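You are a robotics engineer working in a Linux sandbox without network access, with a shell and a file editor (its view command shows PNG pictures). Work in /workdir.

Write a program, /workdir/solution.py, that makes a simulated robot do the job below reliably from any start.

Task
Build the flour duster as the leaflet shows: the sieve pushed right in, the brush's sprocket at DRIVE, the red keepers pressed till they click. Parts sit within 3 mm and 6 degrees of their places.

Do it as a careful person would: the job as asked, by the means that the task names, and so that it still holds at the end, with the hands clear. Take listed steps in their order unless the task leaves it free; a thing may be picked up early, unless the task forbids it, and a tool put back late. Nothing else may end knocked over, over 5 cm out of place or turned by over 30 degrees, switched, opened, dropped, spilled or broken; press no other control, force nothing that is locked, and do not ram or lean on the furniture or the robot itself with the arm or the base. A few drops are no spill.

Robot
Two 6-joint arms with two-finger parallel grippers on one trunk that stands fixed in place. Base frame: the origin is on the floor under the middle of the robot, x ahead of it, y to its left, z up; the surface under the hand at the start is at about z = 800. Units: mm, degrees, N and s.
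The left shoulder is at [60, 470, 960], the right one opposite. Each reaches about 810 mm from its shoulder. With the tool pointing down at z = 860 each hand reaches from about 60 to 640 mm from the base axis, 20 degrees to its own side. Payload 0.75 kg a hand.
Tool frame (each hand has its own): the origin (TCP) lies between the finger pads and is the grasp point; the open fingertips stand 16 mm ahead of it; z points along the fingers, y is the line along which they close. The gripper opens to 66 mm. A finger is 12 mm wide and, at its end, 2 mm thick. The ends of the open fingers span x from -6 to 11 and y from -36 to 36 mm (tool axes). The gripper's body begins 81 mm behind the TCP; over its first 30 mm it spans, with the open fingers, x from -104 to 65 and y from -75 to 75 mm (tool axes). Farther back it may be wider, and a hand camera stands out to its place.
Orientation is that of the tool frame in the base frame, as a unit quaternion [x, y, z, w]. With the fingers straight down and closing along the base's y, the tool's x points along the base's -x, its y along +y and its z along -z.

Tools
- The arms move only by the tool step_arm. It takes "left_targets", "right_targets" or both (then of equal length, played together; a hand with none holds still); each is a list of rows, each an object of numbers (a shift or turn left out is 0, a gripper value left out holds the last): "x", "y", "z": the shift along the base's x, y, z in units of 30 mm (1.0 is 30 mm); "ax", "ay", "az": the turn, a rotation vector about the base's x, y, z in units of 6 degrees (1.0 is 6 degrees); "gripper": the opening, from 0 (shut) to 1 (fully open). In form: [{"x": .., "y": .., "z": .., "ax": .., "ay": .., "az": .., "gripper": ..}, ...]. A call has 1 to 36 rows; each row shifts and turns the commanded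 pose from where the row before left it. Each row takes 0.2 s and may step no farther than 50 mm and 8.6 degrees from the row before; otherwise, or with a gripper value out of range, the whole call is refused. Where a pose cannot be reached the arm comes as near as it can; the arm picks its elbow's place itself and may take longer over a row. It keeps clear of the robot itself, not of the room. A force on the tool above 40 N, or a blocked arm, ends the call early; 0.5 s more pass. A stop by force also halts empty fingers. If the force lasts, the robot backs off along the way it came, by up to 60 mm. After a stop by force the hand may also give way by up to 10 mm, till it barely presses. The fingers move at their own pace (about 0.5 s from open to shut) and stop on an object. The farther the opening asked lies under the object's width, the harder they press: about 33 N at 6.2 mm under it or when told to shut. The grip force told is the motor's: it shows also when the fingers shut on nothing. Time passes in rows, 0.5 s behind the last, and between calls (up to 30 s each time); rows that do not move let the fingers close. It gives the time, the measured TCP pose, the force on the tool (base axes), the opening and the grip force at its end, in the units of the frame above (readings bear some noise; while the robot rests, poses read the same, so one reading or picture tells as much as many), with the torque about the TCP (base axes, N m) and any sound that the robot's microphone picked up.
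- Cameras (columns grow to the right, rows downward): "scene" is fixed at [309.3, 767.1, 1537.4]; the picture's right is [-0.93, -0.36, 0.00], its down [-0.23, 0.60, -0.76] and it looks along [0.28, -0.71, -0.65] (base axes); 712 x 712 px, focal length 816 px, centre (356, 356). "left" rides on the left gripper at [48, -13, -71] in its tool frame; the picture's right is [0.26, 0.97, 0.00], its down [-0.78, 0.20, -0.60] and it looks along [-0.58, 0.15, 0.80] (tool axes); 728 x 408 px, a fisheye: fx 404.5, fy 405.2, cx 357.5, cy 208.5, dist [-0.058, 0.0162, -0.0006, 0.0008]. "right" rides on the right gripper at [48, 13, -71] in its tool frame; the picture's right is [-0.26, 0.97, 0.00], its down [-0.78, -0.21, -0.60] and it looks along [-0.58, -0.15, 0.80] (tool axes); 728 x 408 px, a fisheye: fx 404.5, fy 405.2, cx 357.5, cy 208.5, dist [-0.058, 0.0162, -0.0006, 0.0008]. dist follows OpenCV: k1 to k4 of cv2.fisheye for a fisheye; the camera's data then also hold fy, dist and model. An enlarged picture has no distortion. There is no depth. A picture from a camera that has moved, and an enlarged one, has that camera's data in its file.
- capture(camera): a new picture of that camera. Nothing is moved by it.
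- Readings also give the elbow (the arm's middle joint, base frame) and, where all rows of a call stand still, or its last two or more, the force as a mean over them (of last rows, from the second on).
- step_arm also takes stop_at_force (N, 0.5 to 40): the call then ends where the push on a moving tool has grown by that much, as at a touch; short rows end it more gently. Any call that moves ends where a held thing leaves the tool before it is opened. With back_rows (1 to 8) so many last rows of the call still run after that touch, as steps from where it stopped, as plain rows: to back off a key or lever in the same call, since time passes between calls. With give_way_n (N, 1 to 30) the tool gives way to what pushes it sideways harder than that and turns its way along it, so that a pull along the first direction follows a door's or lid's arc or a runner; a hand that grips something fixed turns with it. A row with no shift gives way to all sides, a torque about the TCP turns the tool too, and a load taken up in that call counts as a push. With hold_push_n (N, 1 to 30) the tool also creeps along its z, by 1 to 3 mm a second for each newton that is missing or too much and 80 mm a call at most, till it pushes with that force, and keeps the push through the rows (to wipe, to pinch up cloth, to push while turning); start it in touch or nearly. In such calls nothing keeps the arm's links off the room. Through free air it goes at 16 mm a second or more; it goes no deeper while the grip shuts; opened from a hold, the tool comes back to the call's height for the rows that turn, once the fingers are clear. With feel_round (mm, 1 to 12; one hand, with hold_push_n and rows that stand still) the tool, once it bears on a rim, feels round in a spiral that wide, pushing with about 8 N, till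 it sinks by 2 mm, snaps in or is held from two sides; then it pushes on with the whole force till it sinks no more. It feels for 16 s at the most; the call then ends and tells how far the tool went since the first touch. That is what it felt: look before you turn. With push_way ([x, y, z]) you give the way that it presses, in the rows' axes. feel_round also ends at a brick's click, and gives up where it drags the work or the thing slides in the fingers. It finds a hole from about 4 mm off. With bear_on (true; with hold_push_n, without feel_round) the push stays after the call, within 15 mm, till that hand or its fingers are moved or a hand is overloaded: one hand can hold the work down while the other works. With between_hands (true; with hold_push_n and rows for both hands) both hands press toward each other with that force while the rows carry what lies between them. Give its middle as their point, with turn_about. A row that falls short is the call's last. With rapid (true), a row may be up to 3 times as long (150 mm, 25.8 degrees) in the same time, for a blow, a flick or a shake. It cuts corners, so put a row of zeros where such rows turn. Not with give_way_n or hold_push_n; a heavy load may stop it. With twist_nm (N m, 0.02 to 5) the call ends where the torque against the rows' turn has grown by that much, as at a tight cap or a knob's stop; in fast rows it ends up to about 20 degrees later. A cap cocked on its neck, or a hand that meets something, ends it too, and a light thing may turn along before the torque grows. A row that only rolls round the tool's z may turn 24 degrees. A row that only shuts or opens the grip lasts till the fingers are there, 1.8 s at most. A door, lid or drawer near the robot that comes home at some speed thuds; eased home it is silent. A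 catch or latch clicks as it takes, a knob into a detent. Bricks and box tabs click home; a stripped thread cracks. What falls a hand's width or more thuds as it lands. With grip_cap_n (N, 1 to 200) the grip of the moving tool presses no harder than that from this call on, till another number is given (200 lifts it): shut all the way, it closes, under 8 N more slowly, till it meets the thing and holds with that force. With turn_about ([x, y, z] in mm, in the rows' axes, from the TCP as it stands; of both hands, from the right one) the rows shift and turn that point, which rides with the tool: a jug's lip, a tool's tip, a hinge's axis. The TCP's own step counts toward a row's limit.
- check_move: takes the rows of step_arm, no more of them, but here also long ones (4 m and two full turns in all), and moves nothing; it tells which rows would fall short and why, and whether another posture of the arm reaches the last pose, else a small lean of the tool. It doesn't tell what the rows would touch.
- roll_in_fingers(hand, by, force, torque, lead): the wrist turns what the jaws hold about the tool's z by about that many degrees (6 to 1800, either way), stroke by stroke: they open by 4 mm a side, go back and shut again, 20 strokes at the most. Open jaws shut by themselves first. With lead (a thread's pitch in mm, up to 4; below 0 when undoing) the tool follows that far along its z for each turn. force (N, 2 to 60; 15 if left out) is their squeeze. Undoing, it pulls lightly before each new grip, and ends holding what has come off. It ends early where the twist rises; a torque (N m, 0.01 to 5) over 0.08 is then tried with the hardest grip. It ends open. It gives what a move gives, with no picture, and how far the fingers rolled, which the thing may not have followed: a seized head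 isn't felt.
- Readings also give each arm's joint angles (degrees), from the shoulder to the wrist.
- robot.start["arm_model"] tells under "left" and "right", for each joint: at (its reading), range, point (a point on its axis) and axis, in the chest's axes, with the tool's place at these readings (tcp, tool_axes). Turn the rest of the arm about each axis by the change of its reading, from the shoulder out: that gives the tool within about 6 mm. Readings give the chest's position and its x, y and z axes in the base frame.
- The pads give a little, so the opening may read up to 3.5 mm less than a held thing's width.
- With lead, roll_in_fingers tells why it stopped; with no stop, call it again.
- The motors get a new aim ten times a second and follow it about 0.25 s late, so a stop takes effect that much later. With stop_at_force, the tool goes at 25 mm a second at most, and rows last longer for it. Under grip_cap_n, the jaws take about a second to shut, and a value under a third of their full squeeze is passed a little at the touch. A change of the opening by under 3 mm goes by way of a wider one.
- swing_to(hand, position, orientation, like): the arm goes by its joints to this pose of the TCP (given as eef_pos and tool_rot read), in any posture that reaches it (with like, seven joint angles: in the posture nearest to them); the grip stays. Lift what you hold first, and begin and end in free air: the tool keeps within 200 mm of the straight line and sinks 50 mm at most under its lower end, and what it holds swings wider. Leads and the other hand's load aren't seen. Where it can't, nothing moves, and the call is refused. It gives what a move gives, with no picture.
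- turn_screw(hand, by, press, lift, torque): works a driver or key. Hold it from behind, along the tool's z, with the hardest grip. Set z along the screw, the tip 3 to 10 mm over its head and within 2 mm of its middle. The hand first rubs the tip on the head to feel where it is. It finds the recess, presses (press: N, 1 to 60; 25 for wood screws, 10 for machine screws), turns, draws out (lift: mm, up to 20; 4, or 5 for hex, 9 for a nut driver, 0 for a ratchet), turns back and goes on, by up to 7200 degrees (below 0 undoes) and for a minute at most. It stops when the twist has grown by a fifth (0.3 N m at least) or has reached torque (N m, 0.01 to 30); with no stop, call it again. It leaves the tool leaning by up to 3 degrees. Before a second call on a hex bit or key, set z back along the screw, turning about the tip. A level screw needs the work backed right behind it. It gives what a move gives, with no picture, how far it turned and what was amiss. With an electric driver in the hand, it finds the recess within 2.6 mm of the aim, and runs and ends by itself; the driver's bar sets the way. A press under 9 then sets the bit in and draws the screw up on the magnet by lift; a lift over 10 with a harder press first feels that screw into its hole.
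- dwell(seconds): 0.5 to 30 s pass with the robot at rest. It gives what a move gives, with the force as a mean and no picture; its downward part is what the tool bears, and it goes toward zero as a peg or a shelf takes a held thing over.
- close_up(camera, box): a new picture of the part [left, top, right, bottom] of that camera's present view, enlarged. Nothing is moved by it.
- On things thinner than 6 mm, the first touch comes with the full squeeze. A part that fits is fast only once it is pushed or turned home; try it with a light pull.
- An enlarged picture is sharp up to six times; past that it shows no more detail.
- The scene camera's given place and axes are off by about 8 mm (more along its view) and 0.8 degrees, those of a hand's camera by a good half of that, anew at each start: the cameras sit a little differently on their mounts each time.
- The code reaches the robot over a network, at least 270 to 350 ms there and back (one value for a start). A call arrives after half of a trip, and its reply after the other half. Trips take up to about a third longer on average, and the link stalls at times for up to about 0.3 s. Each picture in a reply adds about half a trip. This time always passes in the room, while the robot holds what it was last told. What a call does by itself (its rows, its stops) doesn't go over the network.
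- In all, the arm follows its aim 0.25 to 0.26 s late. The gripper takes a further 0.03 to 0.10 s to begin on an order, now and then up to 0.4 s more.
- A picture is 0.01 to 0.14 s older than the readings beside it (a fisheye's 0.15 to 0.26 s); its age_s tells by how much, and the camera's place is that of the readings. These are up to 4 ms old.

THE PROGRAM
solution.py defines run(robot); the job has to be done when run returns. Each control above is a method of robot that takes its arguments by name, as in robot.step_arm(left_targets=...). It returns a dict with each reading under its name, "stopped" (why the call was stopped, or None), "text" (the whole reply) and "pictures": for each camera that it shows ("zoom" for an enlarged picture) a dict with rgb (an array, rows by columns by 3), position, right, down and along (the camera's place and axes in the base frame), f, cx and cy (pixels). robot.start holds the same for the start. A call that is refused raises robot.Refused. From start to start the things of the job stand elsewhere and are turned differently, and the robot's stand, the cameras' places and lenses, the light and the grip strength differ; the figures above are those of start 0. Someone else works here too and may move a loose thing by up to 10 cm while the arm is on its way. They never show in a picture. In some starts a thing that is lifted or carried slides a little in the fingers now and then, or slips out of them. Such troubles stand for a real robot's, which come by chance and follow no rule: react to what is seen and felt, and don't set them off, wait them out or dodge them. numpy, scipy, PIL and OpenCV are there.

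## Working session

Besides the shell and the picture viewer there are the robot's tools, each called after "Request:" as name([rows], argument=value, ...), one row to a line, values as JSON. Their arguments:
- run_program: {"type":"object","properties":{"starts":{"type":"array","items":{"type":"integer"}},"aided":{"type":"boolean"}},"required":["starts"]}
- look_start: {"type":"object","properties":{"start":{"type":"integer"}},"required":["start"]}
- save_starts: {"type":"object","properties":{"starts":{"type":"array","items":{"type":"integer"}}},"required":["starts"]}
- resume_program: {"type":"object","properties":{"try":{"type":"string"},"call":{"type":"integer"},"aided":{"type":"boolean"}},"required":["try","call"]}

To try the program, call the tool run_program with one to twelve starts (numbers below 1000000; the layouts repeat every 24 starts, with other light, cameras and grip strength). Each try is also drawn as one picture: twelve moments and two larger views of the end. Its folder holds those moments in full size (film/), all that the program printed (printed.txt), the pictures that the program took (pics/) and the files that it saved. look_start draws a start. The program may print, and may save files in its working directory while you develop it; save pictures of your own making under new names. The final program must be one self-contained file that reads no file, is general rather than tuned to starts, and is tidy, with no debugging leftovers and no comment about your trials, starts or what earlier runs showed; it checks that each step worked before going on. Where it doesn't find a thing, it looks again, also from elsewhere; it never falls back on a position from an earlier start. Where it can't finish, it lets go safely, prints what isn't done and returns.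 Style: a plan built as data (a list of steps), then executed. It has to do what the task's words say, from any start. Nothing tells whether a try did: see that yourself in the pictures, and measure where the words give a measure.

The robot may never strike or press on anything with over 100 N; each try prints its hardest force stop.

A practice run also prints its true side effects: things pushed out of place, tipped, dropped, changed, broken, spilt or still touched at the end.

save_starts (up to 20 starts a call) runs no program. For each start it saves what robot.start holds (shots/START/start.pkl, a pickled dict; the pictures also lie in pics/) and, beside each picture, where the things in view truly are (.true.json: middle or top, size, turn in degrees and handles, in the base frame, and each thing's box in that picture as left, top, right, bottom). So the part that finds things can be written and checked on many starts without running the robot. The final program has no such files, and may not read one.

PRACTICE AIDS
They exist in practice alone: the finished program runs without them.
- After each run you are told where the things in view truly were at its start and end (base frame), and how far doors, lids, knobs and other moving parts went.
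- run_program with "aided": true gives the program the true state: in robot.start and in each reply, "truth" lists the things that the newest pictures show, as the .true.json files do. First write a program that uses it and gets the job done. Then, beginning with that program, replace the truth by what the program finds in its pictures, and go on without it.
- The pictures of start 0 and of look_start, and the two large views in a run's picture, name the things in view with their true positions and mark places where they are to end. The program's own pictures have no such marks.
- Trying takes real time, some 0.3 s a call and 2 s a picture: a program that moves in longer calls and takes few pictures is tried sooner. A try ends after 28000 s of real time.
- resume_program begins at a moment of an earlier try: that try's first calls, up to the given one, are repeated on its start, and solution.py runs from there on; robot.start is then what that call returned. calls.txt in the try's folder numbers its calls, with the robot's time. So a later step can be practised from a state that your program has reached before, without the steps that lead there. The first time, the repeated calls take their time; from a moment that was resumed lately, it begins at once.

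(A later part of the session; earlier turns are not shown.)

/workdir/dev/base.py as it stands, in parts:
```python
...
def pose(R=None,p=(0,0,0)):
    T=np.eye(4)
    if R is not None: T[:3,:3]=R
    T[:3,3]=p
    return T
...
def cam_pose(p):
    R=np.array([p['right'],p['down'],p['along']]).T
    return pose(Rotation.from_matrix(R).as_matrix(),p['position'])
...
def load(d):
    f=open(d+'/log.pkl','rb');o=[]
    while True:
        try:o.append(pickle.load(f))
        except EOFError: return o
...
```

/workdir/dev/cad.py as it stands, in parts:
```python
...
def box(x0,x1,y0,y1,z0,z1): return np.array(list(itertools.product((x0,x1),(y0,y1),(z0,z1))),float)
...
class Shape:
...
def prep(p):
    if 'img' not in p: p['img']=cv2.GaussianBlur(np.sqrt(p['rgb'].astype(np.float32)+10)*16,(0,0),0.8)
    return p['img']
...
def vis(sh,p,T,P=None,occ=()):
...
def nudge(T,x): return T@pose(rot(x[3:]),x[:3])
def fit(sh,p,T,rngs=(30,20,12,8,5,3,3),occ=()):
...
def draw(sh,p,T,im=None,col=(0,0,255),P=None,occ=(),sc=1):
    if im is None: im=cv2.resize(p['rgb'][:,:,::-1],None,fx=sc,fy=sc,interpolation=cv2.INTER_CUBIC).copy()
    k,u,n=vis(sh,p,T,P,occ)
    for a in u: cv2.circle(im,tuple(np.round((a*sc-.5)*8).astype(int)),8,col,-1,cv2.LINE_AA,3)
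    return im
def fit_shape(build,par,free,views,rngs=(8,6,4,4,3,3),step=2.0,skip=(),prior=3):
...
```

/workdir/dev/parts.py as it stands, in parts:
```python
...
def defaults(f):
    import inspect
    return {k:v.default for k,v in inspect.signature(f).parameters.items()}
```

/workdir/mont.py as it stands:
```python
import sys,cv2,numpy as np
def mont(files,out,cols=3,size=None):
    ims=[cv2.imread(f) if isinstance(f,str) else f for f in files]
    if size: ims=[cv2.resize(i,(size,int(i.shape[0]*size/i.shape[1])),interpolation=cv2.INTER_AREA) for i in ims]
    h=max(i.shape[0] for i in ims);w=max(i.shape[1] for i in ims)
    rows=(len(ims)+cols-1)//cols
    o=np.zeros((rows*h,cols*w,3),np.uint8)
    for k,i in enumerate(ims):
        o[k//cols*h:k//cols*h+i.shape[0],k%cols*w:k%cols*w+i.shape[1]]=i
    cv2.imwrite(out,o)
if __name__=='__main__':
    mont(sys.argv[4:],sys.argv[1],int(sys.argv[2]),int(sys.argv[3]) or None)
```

```bash
cd /workdir; cat dev/base.py; cat dev/cad.py; cat dev/parts.py; cat dev/t2.py; cat solution.py
```

```text
import numpy as np, cv2, pickle, time, os
from scipy.spatial.transform import Rotation
np.set_printoptions(precision=2, suppress=True, linewidth=170)
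def rot(v): return Rotation.from_rotvec(np.asarray(v,float),degrees=True).as_matrix()
def rvec(R): return Rotation.from_matrix(R).as_rotvec(degrees=True)
def Rx(a): return rot([a,0,0])
def Ry(a): return rot([0,a,0])
def Rz(a): return rot([0,0,a])
def pose(R=None,p=(0,0,0)):
    T=np.eye(4)
    if R is not None: T[:3,:3]=R
    T[:3,3]=p
    return T
def inv(T): return pose(T[:3,:3].T,-T[:3,:3].T@T[:3,3])
def app(T,P): return np.asarray(P,float)@T[:3,:3].T+T[:3,3]
def unit(v):
    v=np.asarray(v,float); return v/np.linalg.norm(v)
DOWN=np.diag([-1.,1,-1])
SIDE={'left':1,'right':-1}
UP=np.array([59.55,0,300.]);FORE=300.;TOOL=199.7
def chain(hand,q):
    s=SIDE[hand]
    o=np.array([60,470*s,960.])
    R1=Rz(-s*q[0]);R2=R1@Ry(q[1]);e=o+R2@UP;R3=R2@Ry(q[2]);w=e+R3[:,2]*FORE
    R4=R3@Rz(-s*q[3]);R5=R4@Ry(q[4]);R6=R5@Rz(-s*q[5])
    T=pose(R6,w+R6[:,2]*TOOL)
    pts=np.array([o,o,e,w,w,w]);ax=np.array([[0,0,-s],R1[:,1],R1[:,1],-s*R3[:,2],R4[:,1],-s*R5[:,2]])
    return T,pts,ax
def fk(hand,q): return chain(hand,q)[0]
def jac(hand,q):
    T,pts,ax=chain(hand,q)
    return np.vstack([np.cross(ax,T[:3,3]-pts).T*np.pi/180,ax.T])
def ik(hand,T):
    s=SIDE[hand]
    w=T[:3,3]-T[:3,2]*TOOL-np.array([60,470*s,960.])
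    a1=np.degrees(np.arctan2(w[1],w[0]));r=np.hypot(w[0],w[1]);d=np.hypot(r,w[2]);L=np.linalg.norm(UP)
    c=(d*d-L*L-FORE**2)/(2*L*FORE)
    if abs(c)>1: return None
    b=np.arccos(c);off=np.degrees(np.arctan2(UP[0],UP[2]))
    q2=np.degrees(np.arctan2(r,w[2])-np.arctan2(FORE*np.sin(b),L+FORE*np.cos(b)))-off
    q3=np.degrees(b)+off
    M=(Rz(a1)@Ry(q2+q3)).T@T[:3,:3]
    a5=np.degrees(np.arccos(np.clip(M[2,2],-1,1)));a4=np.degrees(np.arctan2(M[1,2],M[0,2]));a6=np.degrees(np.arctan2(M[2,1],-M[2,0]))
    return np.array([-s*a1,q2,q3,-s*a4,a5,-s*a6])
def read_pose(r,h): return pose(Rotation.from_quat(r[h+'_tool_rot']).as_matrix(),r[h+'_eef_pos'])
def read_q(r,h): return np.delete(np.array(r[h+'_joint angles']),2)
def cam_pose(p):
    R=np.array([p['right'],p['down'],p['along']]).T
    return pose(Rotation.from_matrix(R).as_matrix(),p['position'])
def project(p,Xc):
    Xc=np.asarray(Xc,float)
    x,y,z=Xc[...,0],Xc[...,1],Xc[...,2]
    if p.get('model')=='fisheye':
        r=np.hypot(x,y)+1e-9;t=np.arctan2(r,z);k=p['dist'];t2=t*t
        g=t*(1+t2*(k[0]+t2*(k[1]+t2*(k[2]+t2*k[3]))))/r
    else: g=1/np.maximum(z,1e-3)
    return np.stack([p['cx']+p['f']*x*g,p['cy']+p.get('fy',p['f'])*y*g],-1)
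class Logged:
    def __init__(s,robot):
        s.robot=robot;s.start=robot.start;s.Refused=robot.Refused;s.n=0;s.last=robot.start
        s.f=open('log.pkl','wb');pickle.dump(('start',{},robot.start),s.f)
    def __getattr__(s,name):
        def call(**k):
            r=getattr(s.robot,name)(**k);s.n+=1
            if 'time_s' in r: s.last=r
            pickle.dump((name,k,r),s.f);s.f.flush()
            return r
        return call
    def note(s,*a): pickle.dump(('note',a,{}),s.f);s.f.flush()
def load(d):
    f=open(d+'/log.pkl','rb');o=[]
    while True:
        try:o.append(pickle.load(f))
        except EOFError: return o
class Arm:
    def __init__(s,robot,hand):
        s.r=robot;s.h=hand;s.cmd=read_pose(robot.start,hand)
        s.E=inv(s.cmd)@cam_pose(robot.start['pictures'][hand])
    def rows(s,T,step=30,turn=6,g=None):
        dp=T[:3,3]-s.cmd[:3,3];dr=rvec(T[:3,:3]@s.cmd[:3,:3].T)
        n=int(max(1,np.ceil(np.linalg.norm(dp)/step),np.ceil(np.linalg.norm(dr)/turn)))
        row=dict(zip(['x','y','z','ax','ay','az'],map(float,np.r_[dp/30,dr/6]/n)))
        if g is not None: row['gripper']=g
        s.cmd=T.copy()
        return [row]*n
    def send(s,rows,**k):
        for i in range(0,len(rows),36):
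            r=s.r.step_arm(**{s.h+'_targets':rows[i:i+36]},**k)
            if r['stopped']: print('STOP',r['stopped']);break
        return r
    def go(s,T,step=30,turn=6,g=None,**k):
        assert ok(s.h,T),T
        return s.send(s.rows(T,step,turn,g),**k)
    def T(s): return read_pose(s.r.last,s.h)
    def zoom(s,X,rad):
        p=s.r.start['pictures'][s.h]
        Xc=app(inv(s.T()@s.E),X);u=project(p,Xc);h=p['f']*rad/np.linalg.norm(Xc)
        box=[int(max(0,u[0]-h)),int(max(0,u[1]-h)),int(min(728,u[0]+h)),int(min(408,u[1]+h))]
        return s.r.close_up(camera=s.h,box=box)['pictures']['zoom']
def truth_pose(t): return pose(Rz(t['yaw']),t['centre'])
def thing(T,name,i=0): return [t for t in T if name in t['name']][i]
def tool(az,tilt,roll=0): return Rz(az)@Ry(-tilt)@DOWN@Rz(roll)
LIM=np.array([[-175,175],[-104,70],[18,178],[-175,175],[-105,126],[-175,175]])
def ok(h,T):
    q=ik(h,T);return q is not None and (q>LIM[:,0]+3).all() and (q<LIM[:,1]-3).all()
def szoom(robot,X,rad):
    sp=robot.start['pictures']['scene']
    Xc=app(inv(cam_pose(sp)),X);u=project(sp,Xc);h=max(59,rad*sp['f']/Xc[2]);u=np.clip(u,h,712-h)
    return robot.close_up(camera='scene',box=[int(u[0]-h),int(u[1]-h),int(u[0]+h),int(u[1]+h)])['pictures']['zoom']
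from base import *
from scipy.spatial import ConvexHull
import itertools
def box(x0,x1,y0,y1,z0,z1): return np.array(list(itertools.product((x0,x1),(y0,y1),(z0,z1))),float)
def rect(x0,x1,y0,y1,z): return np.array(list(itertools.product((x0,x1),(y0,y1),(z,))),float)
def mir(ps,axes):
    for a in axes:
        m=np.ones(3);m[a]=-1
        ps=ps+[p*m for p in ps]
    return ps
class Shape:
    def __init__(s,pieces,step=2.0,skip=()):
        s.pieces=pieces;s.V=np.vstack(pieces);planes=[];edges=[];o=0
        for k,p in enumerate(pieces):
            eq=ConvexHull(p).equations;u=[]
            for e in eq:
                if not any(np.allclose(e,f,atol=1e-5) for f in u):u.append(e)
            u=np.array(u);planes.append(u)
            on=np.abs(p@u[:,:3].T+u[:,3])<1e-4
            for i,j in itertools.combinations(range(len(p)),2):
                f=np.flatnonzero(on[i]&on[j])
                if len(f)>=2 and k not in skip and u[f[0],:3]@u[f[1],:3]<0.97: edges.append((o+i,o+j))
            o+=len(p)
        m=max(map(len,planes))
        s.planes=np.array([np.vstack([u]+[u[:1]]*(m-len(u))) for u in planes])
        I,J,t,E=[],[],[],[]
        for k,(i,j) in enumerate(edges):
            n=int(np.linalg.norm(s.V[i]-s.V[j])/step)
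            if n>20: n=int(20+(n-20)/2.5)
            I+=[i]*n;J+=[j]*n;t+=list((np.arange(n)+.5)/max(n,1));E+=[k]*n
        I,J,t,E=map(np.array,(I,J,t,E))
        P=s.V[I]*(1-t[:,None])+s.V[J]*t[:,None];D=s.V[J]-s.V[I];D/=np.linalg.norm(D,axis=1)[:,None]
        a=np.cross(D,[.31,.53,.79]);a/=np.linalg.norm(a,axis=1)[:,None];b=np.cross(D,a)
        fr=np.mean([s.inside(P+.1*(a*np.cos(w)+b*np.sin(w))) for w in np.arange(36)*np.pi/18],0)
        k=(np.abs(fr-.5)>.04)&(fr<.9)
        s.I,s.J,s.t,s.P,s.D,s.E=I[k],J[k],t[k],P[k],D[k],E[k]
    def inside(s,P): return ((np.einsum('kmj,nj->nkm',s.planes[...,:3],P)+s.planes[...,3]).max(2)<1e-6).any(1)
    def hidden(s,P,eye,shrink=.05):
        a=np.tensordot(P,s.planes[...,:3],(1,2))+s.planes[...,3]+shrink
        b=(s.planes[...,:3]@eye+s.planes[...,3]+shrink)-a
        t=-a/np.where(np.abs(b)<1e-9,1e-9,b)
        lo=np.where(b<0,t,0).max(2);hi=np.where(b>0,t,1).min(2)
        return (np.maximum(lo,0)<np.minimum(hi,1)).any(1)
    def pts(s,pieces):
        V=np.vstack(pieces);return V[s.I]*(1-s.t[:,None])+V[s.J]*s.t[:,None]
def prep(p):
    if 'img' not in p: p['img']=cv2.GaussianBlur(np.sqrt(p['rgb'].astype(np.float32)+10)*16,(0,0),0.8)
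    return p['img']
def search(p,u,n,rng,K=3):
    img=prep(p);st=max(1,rng/12);m=int(np.ceil(rng/st))+2;d=np.arange(-m,m+1)*st
    t=np.stack([-n[:,1],n[:,0]],1);prof=0
    for o in (-2,0,2):
        g=(u[:,None]+n[:,None]*d[None,:,None]+o*t[:,None]).astype(np.float32)-.5
        prof=prof+cv2.remap(img,g[...,0],g[...,1],cv2.INTER_LINEAR,borderMode=cv2.BORDER_REPLICATE)/3
    g=np.linalg.norm(prof[:,2:]-prof[:,:-2],axis=2)/2/1.73
    l,c,r=g[:,:-2],g[:,1:-1],g[:,2:]
    pk=np.where((c>l)&(c>=r),c,0);off=d[2:-2]+st*.5*(l-r)/np.minimum(l-2*c+r,-1e-6)
    idx=np.argsort(-pk,1)[:,:K];rows=np.arange(len(u))[:,None]
    return off[rows,idx],pk[rows,idx]
def vis(sh,p,T,P=None,occ=()):
    P=sh.P if P is None else P
    Xc=app(T,P);u=project(p,Xc);h,w=p['rgb'].shape[:2]
    k=(Xc[:,2]>10)&(u[:,0]>3)&(u[:,0]<w-3)&(u[:,1]>3)&(u[:,1]<h-3)
    k[k]=~sh.hidden(P[k],inv(T)[:3,3])
    for s2,T2 in occ: k[k]=~s2.hidden(app(inv(T2),Xc[k]),inv(T2)[:3,3],-.3)
    if 'mask' in p: k[k]=~p['mask'][u[k,1].astype(int),u[k,0].astype(int)]
    k=np.flatnonzero(k)
    t=project(p,app(T,P[k]+.1*sh.D[k]))-u[k];t/=np.linalg.norm(t,axis=1)[:,None]+1e-12
    return k,u[k],np.stack([-t[:,1],t[:,0]],1)
def nudge(T,x): return T@pose(rot(x[3:]),x[:3])
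def fit(sh,p,T,rngs=(30,20,12,8,5,3,3),occ=()):
    for rng in rngs:
        k,u,n=vis(sh,p,T,occ=occ)
        if len(k)<10: return T,0
        off,pk=search(p,u,n,rng);ok=pk>np.maximum(1.5,.3*pk[:,:1])
        P=sh.P[k];J=np.stack([((project(p,app(nudge(T,e*.01),P))-u)*n).sum(1)/.01 for e in np.eye(6)],1)
        x=np.zeros(6)
        for sg in (rng/2,rng/3,rng/4,rng/5,rng/5):
            r=np.where(ok,off-(J@x)[:,None],1e3);i=np.abs(r).argmin(1);ar=np.arange(len(i));r=r[ar,i]
            w=np.minimum(pk[ar,i]/10,1)/(1+(r/sg)**2)**2
            x=x+np.linalg.solve((J.T*w)@J+np.eye(6)*sg**2/100,(J.T*w)@r)
        T=nudge(T,x)
    return T,np.mean(np.abs(r)<1.5)
def draw(sh,p,T,im=None,col=(0,0,255),P=None,occ=(),sc=1):
    if im is None: im=cv2.resize(p['rgb'][:,:,::-1],None,fx=sc,fy=sc,interpolation=cv2.INTER_CUBIC).copy()
    k,u,n=vis(sh,p,T,P,occ)
    for a in u: cv2.circle(im,tuple(np.round((a*sc-.5)*8).astype(int)),8,col,-1,cv2.LINE_AA,3)
    return im
def fit_shape(build,par,free,views,rngs=(8,6,4,4,3,3),step=2.0,skip=(),prior=3):
    # views: list of [picture, T]; par: dict
    for rng in rngs:
        sh=Shape(build(**par),step,skip)
        dP=[(sh.pts(build(**{**par,f:par[f]+.01}))-sh.P)/.01 for f in free]
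        N=len(free)+6*len(views);data=[]
        for v,(p,T) in enumerate(views):
            k,u,n=vis(sh,p,T);off,pk=search(p,u,n,rng);ok=pk>np.maximum(1.5,.3*pk[:,:1]);P=sh.P[k]
            J=np.zeros((len(k),N))
            for i,e in enumerate(np.eye(6)): J[:,len(free)+6*v+i]=((project(p,app(nudge(T,e*.01),P))-u)*n).sum(1)/.01
            for i,d in enumerate(dP): J[:,i]=((project(p,app(T,P+.01*d[k]))-u)*n).sum(1)/.01
            data.append((J,off,pk,ok))
        J,off,pk,ok=[np.vstack(a) for a in zip(*data)];x=np.zeros(N)
        for sg in (rng/2,rng/3,rng/3,rng/4,rng/4):
            r=np.where(ok,off-(J@x)[:,None],1e3);i=np.abs(r).argmin(1);ar=np.arange(len(i));r=r[ar,i]
            w=np.minimum(pk[ar,i]/10,1)/(1+(r/sg)**2)**2
            H=(J.T*w)@J+np.eye(N)*sg**2/prior**2
            x=x+np.linalg.solve(H,(J.T*w)@r)
        for i,f in enumerate(free): par[f]=round(float(par[f]+x[i]),2)
        for v in range(len(views)): views[v][1]=nudge(views[v][1],x[len(free)+6*v:][:6])
    print('inliers',np.mean(np.abs(r)<1.5),'med',np.median(np.abs(r)))
    return par
def pic(path):
    import json
    p=json.load(open(path[:-4]+'.json'));p={k:np.array(v) if isinstance(v,list) else v for k,v in p.items()}
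    p['rgb']=cv2.imread(path)[:,:,::-1].copy();return p
def pnp(p,X,u):
    K=np.array([[p['f'],0,p['cx']],[0,p['f'],p['cy']],[0,0,1]])
    ok,r,t=cv2.solvePnP(np.array(X,float),np.array(u,float),K,None,flags=cv2.SOLVEPNP_SQPNP)
    r,t=cv2.solvePnPRefineLM(np.array(X,float),np.array(u,float),K,None,r,t)
    return pose(cv2.Rodrigues(r)[0],t.ravel())
def back(p,T,u,axis,val):
    d=inv(T)[:3,:3]@np.array([(u[0]-p['cx'])/p['f'],(u[1]-p['cy'])/p['f'],1]);e=inv(T)[:3,3]
    return e+d*(val-e[axis])/d[axis]
from cad import *
def trough(fx0=88,fx1=120,fy=60,fz0=1,fz1=6,wx0=91,wx1=99,wy=30,sz=43,sy=12,pz=88,pc=2,pcz=3,pcy=2,ty=27,tz=85,bz=18,bz2=32,shy=53,shz0=19,shz1=24,shx=89,hy=53,hx=95,hz0=22,hz1=35,rx=85,rz0=19,rz1=24,rz2=30,rz3=33,shy1=27):
    post=np.vstack([rect(wx0,wx1,sy,wy,sz),rect(wx0,wx1,sy,wy,pz-pcz),rect(wx0+pc,wx1-pc,sy+pcy,wy,pz)])
    horn=np.array([[x,y,z] for z in (hz0,hz1) for x,y in ((wx0,-wy),(wx1,-wy),(wx1,-hy),(hx,-hy))])
    ps=mir([post],[0,1])+mir([box(fx0,fx1,-fy,fy,fz0,fz1),box(wx0,wx1,-wy,wy,fz1,sz),horn,box(rx,wx0,-ty,ty,rz0,rz1),box(rx,wx0,-ty,ty,rz2,rz3)],[0])
    return ps+[box(-wx0,wx0,ty,wy,bz,tz),box(-wx0,wx0,-wy,-ty,bz2,tz),box(-shx,shx,-shy,-shy1,shz0,shz1)]
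def defaults(f):
    import inspect
    return {k:v.default for k,v in inspect.signature(f).parameters.items()}
from parts import *
sys_=__import__('sys');sys_.path.insert(0,'..')
from mont import mont
import glob
sh=Shape(trough());print(len(sh.P))
views=[]
def coarse(sh,p,T):
    # shift by chamfer correlation
    img=prep(p);g=np.sqrt(cv2.Sobel(img,cv2.CV_32F,1,0)**2+cv2.Sobel(img,cv2.CV_32F,0,1)**2).mean(2)
    g=cv2.GaussianBlur(np.minimum(g,80),(0,0),3);g-=cv2.GaussianBlur(g,(0,0),12)
    k,u,n=vis(sh,p,T);m=np.zeros_like(g);m[u[:,1].astype(int),u[:,0].astype(int)]=1
    c=cv2.matchTemplate(cv2.copyMakeBorder(g,150,150,150,150,0),m,cv2.TM_CCORR);y,x=np.unravel_index(c.argmax(),c.shape)
    d=np.array([x-150,y-150]);T=T.copy();z=np.mean(app(T,sh.P[k])[:,2]);T[:2,3]+=d*z/p['f'];return T
for s,c,y in [(0,[600,-22,800],129),(4,[655,-67,800],-104),(5,[523,-130,800],9),(2,[531,21,800],-136)]:
    p=pic(f'../runs/004_start{s}/pics/001_zoom.png');T=inv(cam_pose(p))@pose(Rz(y),c);views.append([p,T])
for f in sorted(glob.glob('../runs/006_start10/pics/*zoom.png')):
    p=pic(f);views.append([p,inv(cam_pose(p))@pose(Rz(33),[403,59,800])])
for i,v in enumerate(views):
    if i>=8: v[1]=views[7][1].copy();continue
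    v[1],q=fit(sh,v[0],coarse(sh,*v),(30,30,20,20,12,8,5));print(q,(cam_pose(v[0])@v[1])[:3,3],rvec((cam_pose(v[0])@v[1])[:3,:3]))
par=defaults(trough)
free=[k for k in par if k not in('fx1','pz','shy1','rz0','rz2','shz0','fz0','pcz','rz1','rz3','rx')]
par=fit_shape(trough,par,free,views,(12,10,8,8,6,6,5,4,4,3,3));print(par)
sh=Shape(trough(**par))
pickle.dump(views,open('tviews.pkl','wb'))
mont([draw(sh,*views[i]) for i in (0,1,8,9)],'../v/a.png',2)
import sys; sys.path.insert(0,'/workdir/dev')
from base import *
def run(robot):
    t0=time.time();print(time.strftime('%X'))
    robot=Logged(robot);rs=np.random.RandomState(int(robot.start['left_eef_pos'][0]*10))
    A={h:Arm(robot,h) for h in SIDE};L,R=A['left'],A['right']
    def via(a,T):
        q0,q1=ik(a.h,a.cmd),ik(a.h,T);n=int(np.abs(q1-q0).max()/4)+1;rows=[]
        for t in np.arange(1,n+1)/n:
            X=fk(a.h,q0+(q1-q0)*t)
            if t<1 and X[2,3]<925 and np.linalg.norm(X[:2,3]-T[:2,3])>40 and ok(a.h,pose(X[:3,:3],[*X[:2,3],925])): X[2,3]=925
            rows+=a.rows(X,45,8)
        a.send(rows+[{'x':0}]*3)
    def park(h): via(A[h],pose(tool(0,0),[170,200*SIDE[h],1050]))
    for h in SIDE:
        via(A[h],pose(tool(0,62),[380,200*SIDE[h],1080]))
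        for g in (0,.45,1):
            A[h].send([{'gripper':g}]+[{'x':0}]*3);robot.note('finger',h);robot.close_up(camera=h,box=[150,40,570,408])
        park(h)
    robot.note('park');robot.dwell(seconds=.5);T=robot.capture(camera='scene')['truth']
    for h in SIDE: robot.note('park');robot.capture(camera=h)
    parts=[t for t in T if any(t['name'].endswith(n) for n in('trough','drawer','bearing','keeper','roller','duster lid'))]
    for t in parts: robot.note('szoom',t);szoom(robot,t['centre'],max(t['size'])*.6)
    def view(h,t,dist,rad,zmin,raw=False):
        a=A[h];X=np.array(t['centre']);d=X[:2]-[60,470*SIDE[h]];az0=np.degrees(np.arctan2(d[1],d[0]))
        for i in range(200):
            Tt=pose(tool(az0+rs.uniform(-75,75),rs.uniform(-10,35),rs.uniform(-15,15)));C=Tt@a.E;Tt[:3,3]=X-dist*unit(C[:3,2]-.25*C[:3,1])-C[:3,3]
            if ok(h,Tt) and Tt[2,3]>zmin and Tt[0,3]<700 and abs(Tt[1,3])<500 and abs(ik(h,Tt)[4])>20:
                via(a,Tt);robot.note('hzoom',h,t);a.zoom(X,rad)
                if raw: robot.note('raw',h,t);robot.capture(camera=h)
                return
    for t in parts:
        n=t['name'];h='right' if n.endswith(('roller','lid')) else 'left'
        if n.endswith('trough'):
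            for h in SIDE:
                for i in range(3): view(h,t,rs.uniform(250,330),150,925,i==0)
                park(h)
        elif n.endswith(('bearing','keeper')):
            for i in range(4 if t['tilt']==90 else 1): view(h,t,180,45,870)
        else: view(h,t,260,130,905)
        if n.endswith('lid'): park('right')
    print(time.time()-t0,time.strftime('%X'))
```

View /workdir/start0/pics/000_scene.png

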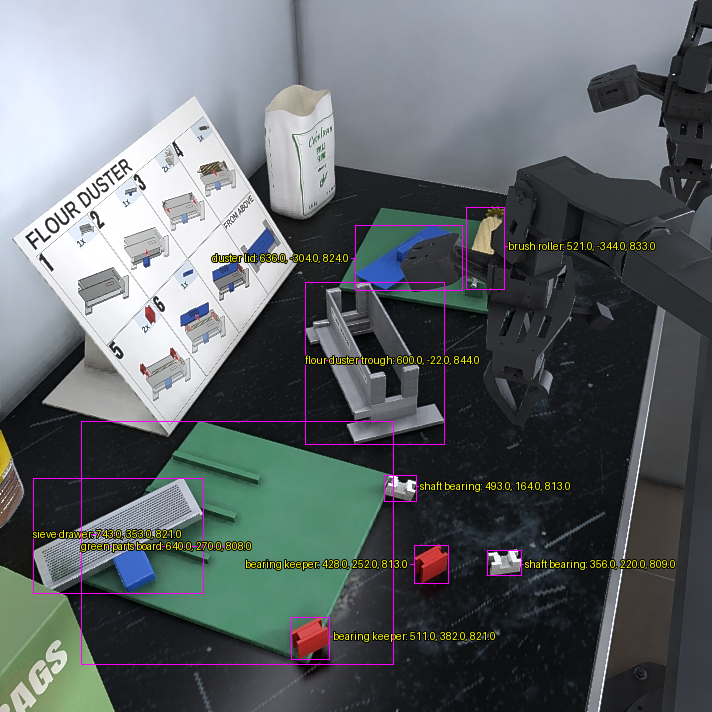

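```bash
cd /workdir; cat mont.py; ls runs/012_start0 runs/012_start0/pics | head -100; cat shots/0/pics/*scene.true.json | head -c 3500
```

```text
import sys,cv2,numpy as np
def mont(files,out,cols=3,size=None):
    ims=[cv2.imread(f) if isinstance(f,str) else f for f in files]
    if size: ims=[cv2.resize(i,(size,int(i.shape[0]*size/i.shape[1])),interpolation=cv2.INTER_AREA) for i in ims]
    h=max(i.shape[0] for i in ims);w=max(i.shape[1] for i in ims)
    rows=(len(ims)+cols-1)//cols
    o=np.zeros((rows*h,cols*w,3),np.uint8)
    for k,i in enumerate(ims):
        o[k//cols*h:k//cols*h+i.shape[0],k%cols*w:k%cols*w+i.shape[1]]=i
    cv2.imwrite(out,o)
if __name__=='__main__':
    mont(sys.argv[4:],sys.argv[1],int(sys.argv[2]),int(sys.argv[3]) or None)
runs/012_start0:
calls.txt
film
film.png
log.pkl
pics
printed.txt
solution.py

runs/012_start0/pics:
000_left.json
000_left.png
000_right.json
000_right.png
000_scene.json
000_scene.png
004_zoom.json
004_zoom.png
006_zoom.json
006_zoom.png
009_zoom.json
009_zoom.png
015_zoom.json
015_zoom.png
017_zoom.json
017_zoom.png
019_zoom.json
019_zoom.png
023_scene.json
023_scene.png
024_left.json
024_left.png
025_right.json
025_right.png
026_zoom.json
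026_zoom.png
027_zoom.json
027_zoom.png
028_zoom.json
028_zoom.png
029_zoom.json
029_zoom.png
030_zoom.json
030_zoom.png
031_zoom.json
031_zoom.png
032_zoom.json
032_zoom.png
033_zoom.json
033_zoom.png
037_zoom.json
037_zoom.png
038_left.json
038_left.png
040_zoom.json
040_zoom.png
043_zoom.json
043_zoom.png
047_zoom.json
047_zoom.png
048_right.json
048_right.png
051_zoom.json
051_zoom.png
053_zoom.json
053_zoom.png
057_zoom.json
057_zoom.png
060_zoom.json
060_zoom.png
063_zoom.json
063_zoom.png
066_zoom.json
066_zoom.png
069_zoom.json
069_zoom.png
074_zoom.json
074_zoom.png
078_zoom.json
078_zoom.png
{"time_s": 0.0, "things": [{"name": "flour duster trough", "centre": [600.0, -22.0, 844.0], "size": [240.0, 120.0, 88.0], "yaw": 129.0, "tilt": 0, "foot_top_z": [800.0, 888.0], "box": [305, 282, 444, 444]}, {"name": "sieve drawer", "centre": [743.0, 353.0, 821.0], "size": [178.0, 104.0, 14.0], "yaw": -129.0, "tilt": 8, "foot_top_z": [800.0, 843.0], "box": [33, 478, 203, 593]}, {"name": "shaft bearing", "centre": [356.0, 220.0, 809.0], "size": [15.0, 32.0, 18.0], "yaw": -60.0, "tilt": 0, "foot_top_z": [800.0, 818.0], "box": [487, 550, 521, 575]}, {"name": "shaft bearing", "centre": [493.0, 164.0, 813.0], "size": [15.0, 32.0, 18.0], "yaw": 103.0, "tilt": 16, "foot_top_z": [800.0, 827.0], "box": [384, 475, 416, 501]}, {"name": "brush roller", "centre": [521.0, -344.0, 833.0], "size": [224.0, 41.0, 41.0], "yaw": -85.0, "tilt": 11, "foot_top_z": [809.0, 857.0], "box": [466, 207, 504, 289]}, {"name": "duster lid", "centre": [636.0, -304.0, 824.0], "size": [198.0, 64.0, 32.0], "yaw": -110.0, "tilt": 0, "foot_top_z": [808.0, 840.0], "box": [355, 225, 462, 290]}, {"name": "bearing keeper", "centre": [511.0, 382.0, 821.0], "size": [15.0, 32.0, 27.0], "yaw": 141.0, "tilt": 0, "foot_top_z":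 [808.0, 835.0], "box": [291, 617, 329, 659]}, {"name": "bearing keeper", "centre": [428.0, 252.0, 813.0], "size": [15.0, 32.0, 27.0], "yaw": -37.0, "tilt": 0, "foot_top_z": [800.0, 827.0], "box": [414, 545, 448, 583]}, {"name": "green parts board", "centre": [640.0, 270.0, 808.0], "size": [256.0, 266.0, 17.0], "yaw": -90.0, "tilt": 0, "foot_top_z": [800.0, 817.0], "box": [81, 421, 393, 664]}]}
```

```bash
cd /workdir/dev; cat > data.py <<'E'
from parts import *
import glob,sys
sys.path.insert(0,'/workdir')
from mont import mont
def views(kind,name,dirs=None):
    out=[]
    for d in dirs or sorted(glob.glob('/workdir/runs/01[12]_*')):
        note=None;last=None
        for n,k,r in load(d):
            if n=='note': note=k
            elif 'time_s' in r and 'left_eef_pos' in r: last=r
            if n=='close_up' and note and note[0]==kind:
                t=note[-1]
                if kind=='finger' or t['name'].endswith(name):
                    p=dict(r['pictures']['zoom']);p['dir']=d.split('/')[-1];p['t']=t;p['hand']=note[1] if kind!='szoom' else None
                    p['read']={a:b for a,b in last.items() if a not in('pictures','arm_model')};p['truth']=r.get('truth');out.append(p)
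                note=None
    return out
def bgr(p): return p['rgb'][:,:,::-1].copy()
if __name__=='__main__':
    D={}
    for nm in ('trough','drawer','bearing','keeper','roller','duster lid'):
        for k in('szoom','hzoom'): D[k,nm]=views(k,nm);print(k,nm,len(D[k,nm]))
    D['finger']=views('finger','')
    for k,v in D.items(): pickle.dump(v,open('/workdir/dev/D_%s.pkl'%('_'.join(k) if isinstance(k,tuple) else k).replace(' ',''),'wb'))
E
python3 data.py; ls -la *.pkl; df -h . | tail -1
cat > t5.py <<'E'
from data import *
V=pickle.load(open('D_hzoom_drawer.pkl','rb'))
mont([bgr(p) for p in V[:12]],'../v/a.png',4,480)
E
python3 t5.py
```

```text
szoom trough 16
hzoom trough 96
szoom drawer 16
hzoom drawer 16
szoom bearing 32
hzoom bearing 37
szoom keeper 32
hzoom keeper 41
szoom roller 16
hzoom roller 16
szoom duster lid 16
hzoom duster lid 16
-rw-r--r-- 1 agent agent 114851426 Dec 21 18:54 D_finger.pkl
-rw-r--r-- 1 agent agent  59058014 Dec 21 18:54 D_hzoom_bearing.pkl
-rw-r--r-- 1 agent agent  25548600 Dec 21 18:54 D_hzoom_drawer.pkl
-rw-r--r-- 1 agent agent  25546378 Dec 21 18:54 D_hzoom_dusterlid.pkl
-rw-r--r-- 1 agent agent  65443492 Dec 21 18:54 D_hzoom_keeper.pkl
-rw-r--r-- 1 agent agent  25544323 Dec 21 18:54 D_hzoom_roller.pkl
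-rw-r--r-- 1 agent agent 153179559 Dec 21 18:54 D_hzoom_trough.pkl
-rw-r--r-- 1 agent agent  48777576 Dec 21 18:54 D_szoom_bearing.pkl
-rw-r--r-- 1 agent agent  24411130 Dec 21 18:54 D_szoom_drawer.pkl
-rw-r--r-- 1 agent agent  24411098 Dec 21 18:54 D_szoom_dusterlid.pkl
-rw-r--r-- 1 agent agent  48777608 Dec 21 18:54 D_szoom_keeper.pkl
-rw-r--r-- 1 agent agent  24411130 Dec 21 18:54 D_szoom_roller.pkl
-rw-r--r-- 1 agent agent  24411242 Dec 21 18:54 D_szoom_trough.pkl
-rw-r--r-- 1 agent agent  78121142 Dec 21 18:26 tviews.pkl
/dev/vda        252G  3.5G   78G   5% /
```

View /workdir/v/a.png

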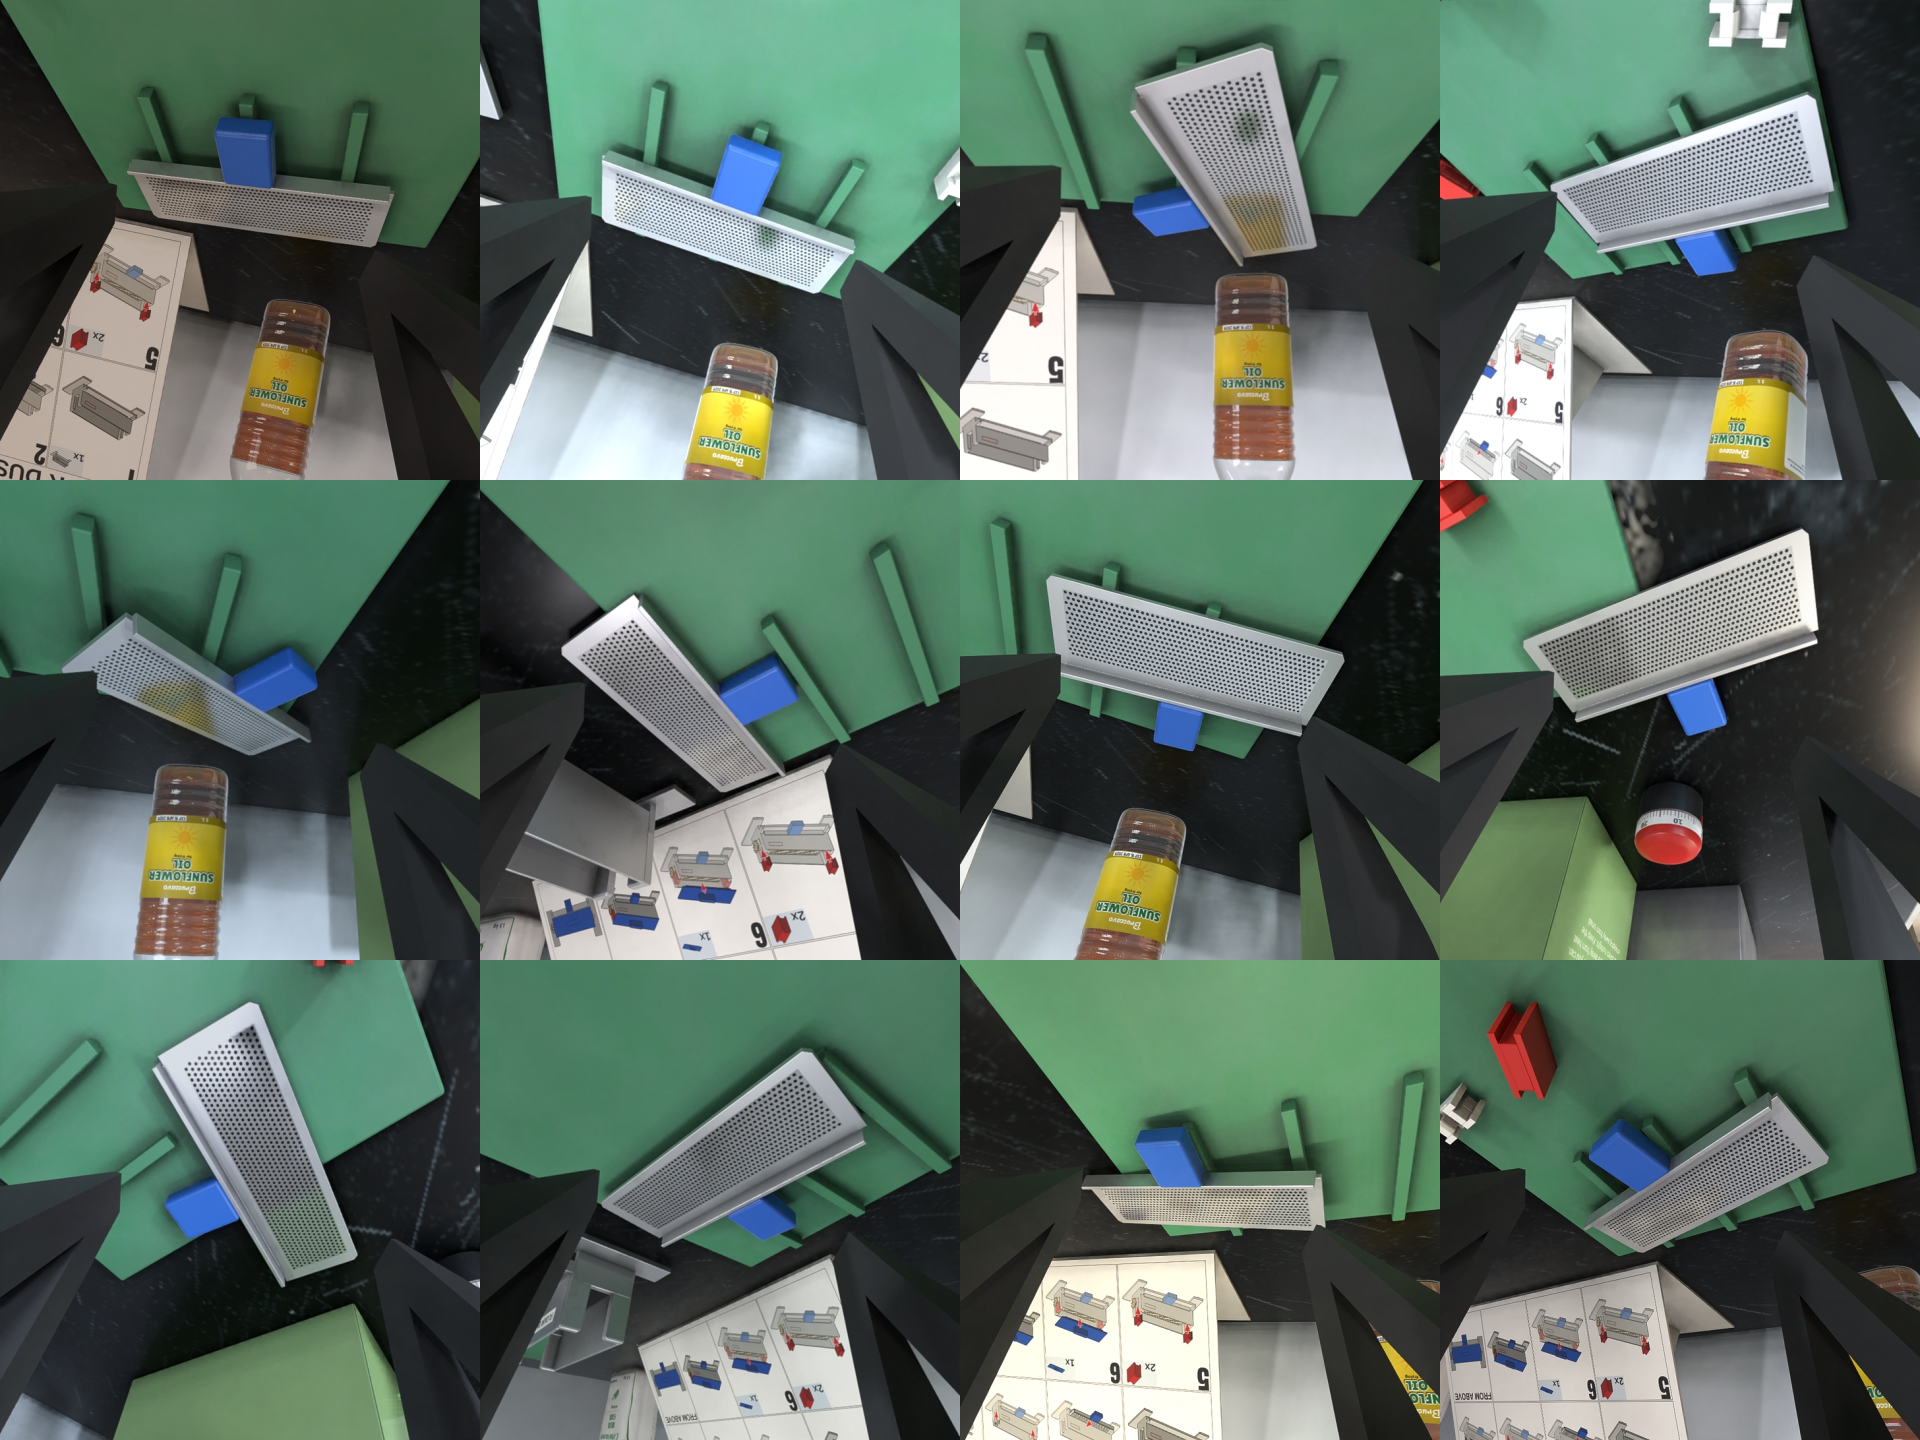

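```bash
cd /workdir/dev; cat >> parts.py <<'E'
def sieve(x=89,y1=52,y0=-4,yf=-7,t=3,h=14,c=3,cy=4,hx=13,hy=-52,hz0=0,hz1=14,fx=89,pz=0):
    plate=np.array([[s*a,b,z] for s in(1,-1) for z in(pz,t) for a,b in((x,y0),(x,y1-cy),(x-c,y1))])
    return [plate,box(-fx,fx,yf,y0,0,h),box(-hx,hx,hy,yf,hz0,hz1)]
def lid(x=99,y=32,z0=4,z1=8,px=88,py=26,hx=27,hy=8,hz=32):
    return [box(-x,x,-y,y,z0,z1),box(-px,px,-py,py,0,z0),box(-hx,hx,-hy,hy,z1,hz)]
E
cat >> data.py <<'E'
E
cat > util.py <<'E'
from data import *
def D(k): return pickle.load(open('/workdir/dev/D_%s.pkl'%k,'rb'))
def coarse(sh,p,T,m=150):
    img=prep(p);g=np.sqrt(cv2.Sobel(img,cv2.CV_32F,1,0)**2+cv2.Sobel(img,cv2.CV_32F,0,1)**2).mean(2)
    g=cv2.GaussianBlur(np.minimum(g,80),(0,0),3);g-=cv2.GaussianBlur(g,(0,0),12)
    k,u,n=vis(sh,p,T);mm=np.zeros_like(g);mm[u[:,1].astype(int),u[:,0].astype(int)]=1
    c=cv2.matchTemplate(cv2.copyMakeBorder(g,m,m,m,m,0),mm,cv2.TM_CCORR);y,x=np.unravel_index(c.argmax(),c.shape)
    d=np.array([x-m,y-m]);T=T.copy();z=np.mean(app(T,sh.P[k])[:,2]);T[:2,3]+=d*z/p['f'];return T
def T0(p):
    t=p['t'];return inv(cam_pose(p))@pose(Rz(t['yaw']),np.array(t['centre'])-[0,0,t['size'][2]/2])
def best(sh,p,T,rots=(0,-5,5),rngs=(24,16,12,8,5,3)):
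    o=[fit(sh,p,coarse(sh,p,T@pose(Rz(a))),rngs) for a in rots]
    return max(o,key=lambda a:a[1])
E
cat > t5.py <<'E'
from util import *
V=D('hzoom_drawer')+D('szoom_drawer')
par=defaults(sieve);sh=Shape(sieve());vs=[]
for p in V:
    T,q=best(sh,p,T0(p));W=cam_pose(p)@T;print(p['dir'],round(q,2),end='; ')
    if q>.3: vs.append([p,T])
par=fit_shape(sieve,par,[k for k in par if k not in('x','hy')],vs,(10,8,6,6,4,4,3,3,3));print(len(vs),par)
sh=Shape(sieve(**par))
mont([draw(sh,*vs[i]) for i in (0,1,2,3)],'../v/a.png',2)
E
time python3 t5.py
```

```text
011_start11 0.71; 011_start15 0.64; 011_start22 0.62; 011_start5 0.66; 012_start0 0.67; 012_start12 0.56; 012_start13 0.66; 012_start16 0.56; 012_start17 0.74; 012_start18 0.73; 012_start19 0.44; 012_start2 0.77; 012_start20 0.66; 012_start3 0.65; 012_start4 0.71; 012_start9 0.59; 011_start11 0.55; 011_start15 0.52; 011_start22 0.69; 011_start5 0.76; 012_start0 0.45; 012_start12 0.57; 012_start13 0.74; 012_start16 0.79; 012_start17 0.77; 012_start18 0.58; 012_start19 0.48; 012_start2 0.5; 012_start20 0.67; 012_start3 0.73; 012_start4 0.53; 012_start9 0.71; inliers 0.6773755294493726 med 0.5879884450446413
32 {'x': 89, 'y1': 53.61, 'y0': -2.99, 'yf': -6.0, 't': 2.06, 'h': 12.9, 'c': 3.1, 'cy': 3.7, 'hx': 14.78, 'hy': -52, 'hz0': -0.88, 'hz1': 12.84, 'fx': 89.04, 'pz': -0.67}
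real	0m28.511s
user	0m29.611s
sys	0m2.095s
```

View /workdir/v/a.png

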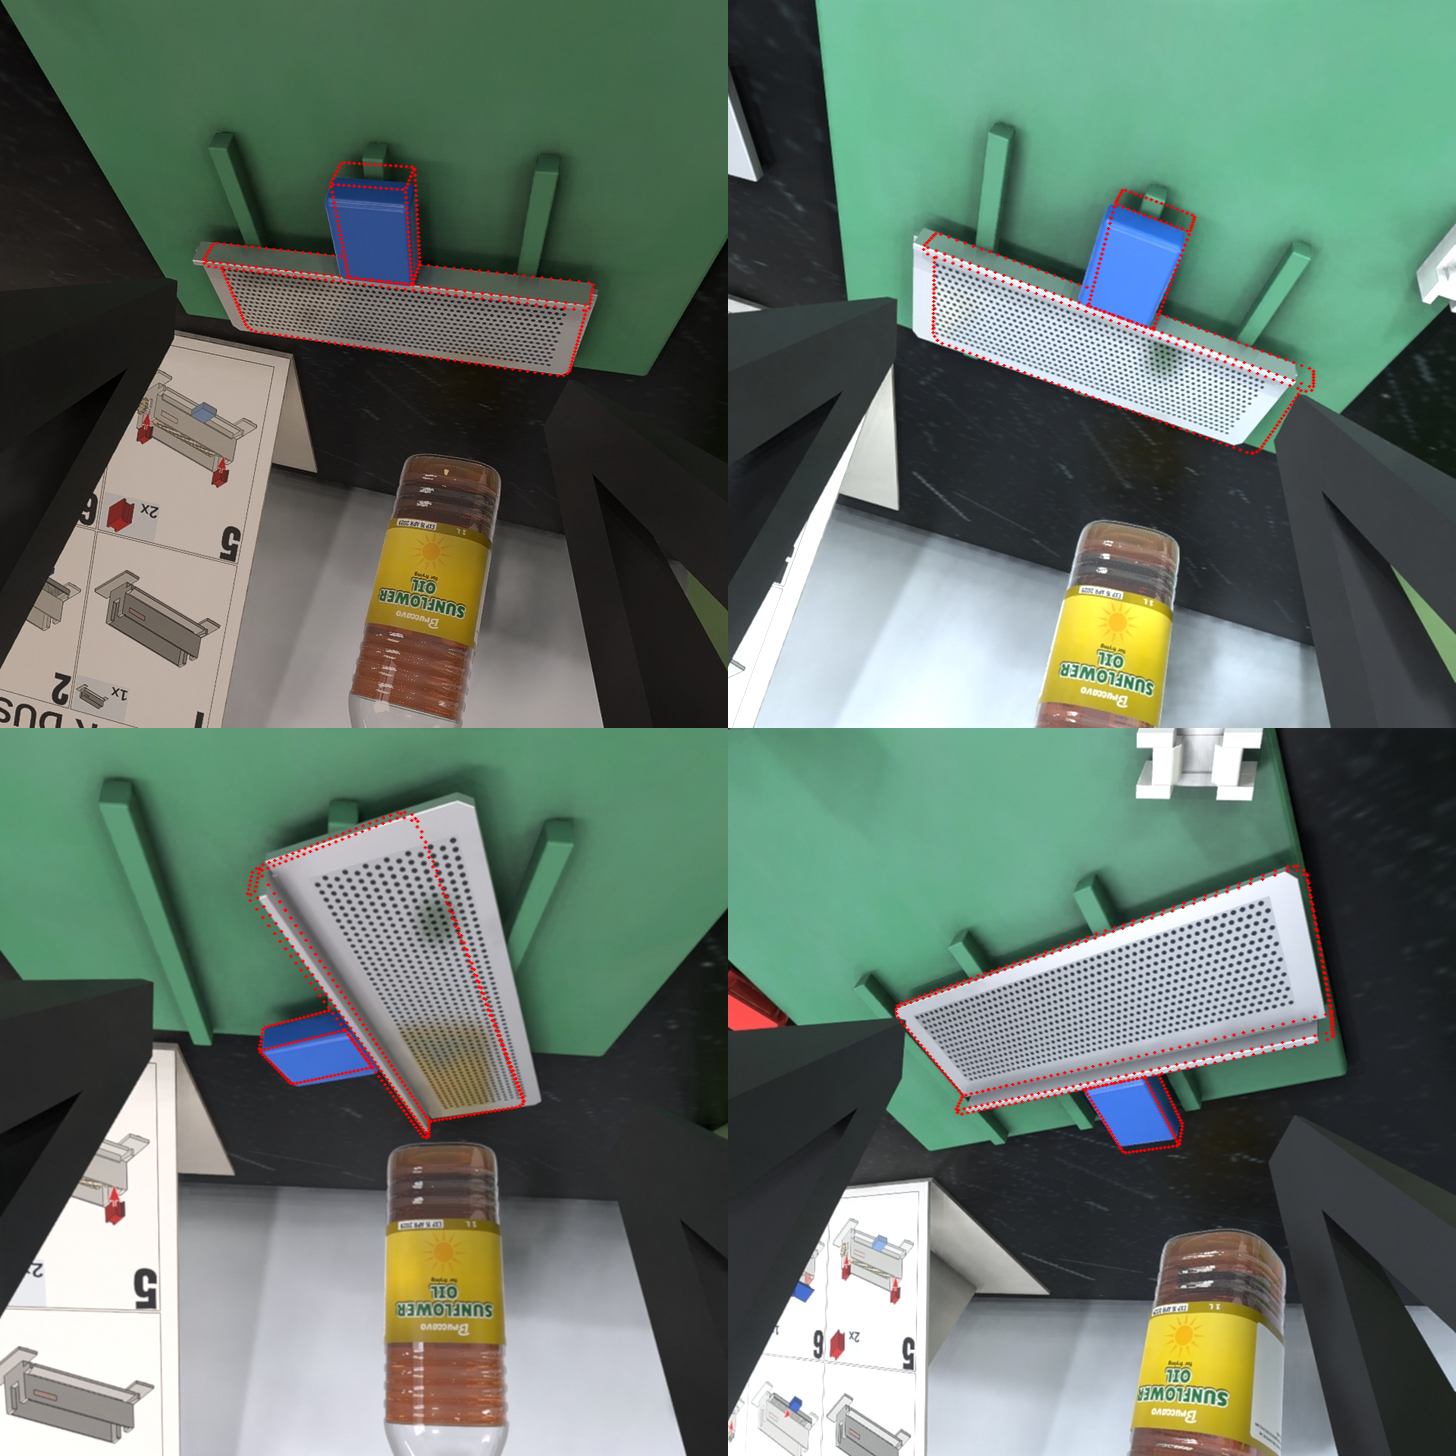

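```bash
cd /workdir/dev; cat >> util.py <<'E'
def best2(sh,p,T,n=12,sd=(4,4,2,3,3,3),rngs=(16,10,6,4,3),seed=0):
    rs=np.random.RandomState(seed);B=best(sh,p,T)
    for i in range(n):
        c=fit(sh,p,nudge(B[0],rs.randn(6)*sd),rngs)
        if c[1]>B[1]: B=c
    return B
def crop(im,sh,p,T,sc=1,m=15):
    k,u,n=vis(sh,p,T);a=np.maximum(u.min(0)*sc-m,0).astype(int);b=(u.max(0)*sc+m).astype(int);return im[a[1]:b[1],a[0]:b[0]]
E
cat > t5.py <<'E'
from util import *
V=D('hzoom_drawer')+D('szoom_drawer')
par=defaults(sieve);par.update(y0=-9,yf=-12,hx=15,t=4,fx=88);sh=Shape(sieve(**par));vs=[]
for p in V:
    T,q=best2(sh,p,T0(p));W=cam_pose(p)@T;print(round(q,2),end='; ')
    if q>.6: vs.append([p,T])
par=fit_shape(sieve,par,[k for k in par if k not in('x','hy','pz')],vs,(8,6,6,4,4,3,3,3));print(len(vs),par)
sh=Shape(sieve(**par))
mont([crop(draw(sh,*vs[i],sc=1.5),sh,*vs[i],1.5) for i in (0,1,2,3,7,8)],'../v/a.png',2)
E
time python3 t5.py
```

```text
0.82; 0.8; 0.62; 0.67; 0.73; 0.78; 0.75; 0.72; 0.84; 0.68; 0.52; 0.69; 0.72; 0.81; 0.69; 0.61; 0.77; 0.79; 0.74; 0.74; 0.63; 0.75; 0.76; 0.76; 0.68; 0.73; 0.77; 0.74; 0.73; 0.72; 0.54; 0.73; inliers 0.8264562065711589 med 0.32291721381778127
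30 {'x': 89, 'y1': 51.03, 'y0': -8.33, 'yf': -11.14, 't': 2.61, 'h': 11.84, 'c': 3.1, 'cy': 3.74, 'hx': 15.93, 'hy': -52, 'hz0': 1.06, 'hz1': 11.92, 'fx': 85.93, 'pz': 0}
real	0m44.059s
user	0m44.355s
sys	0m2.019s
```

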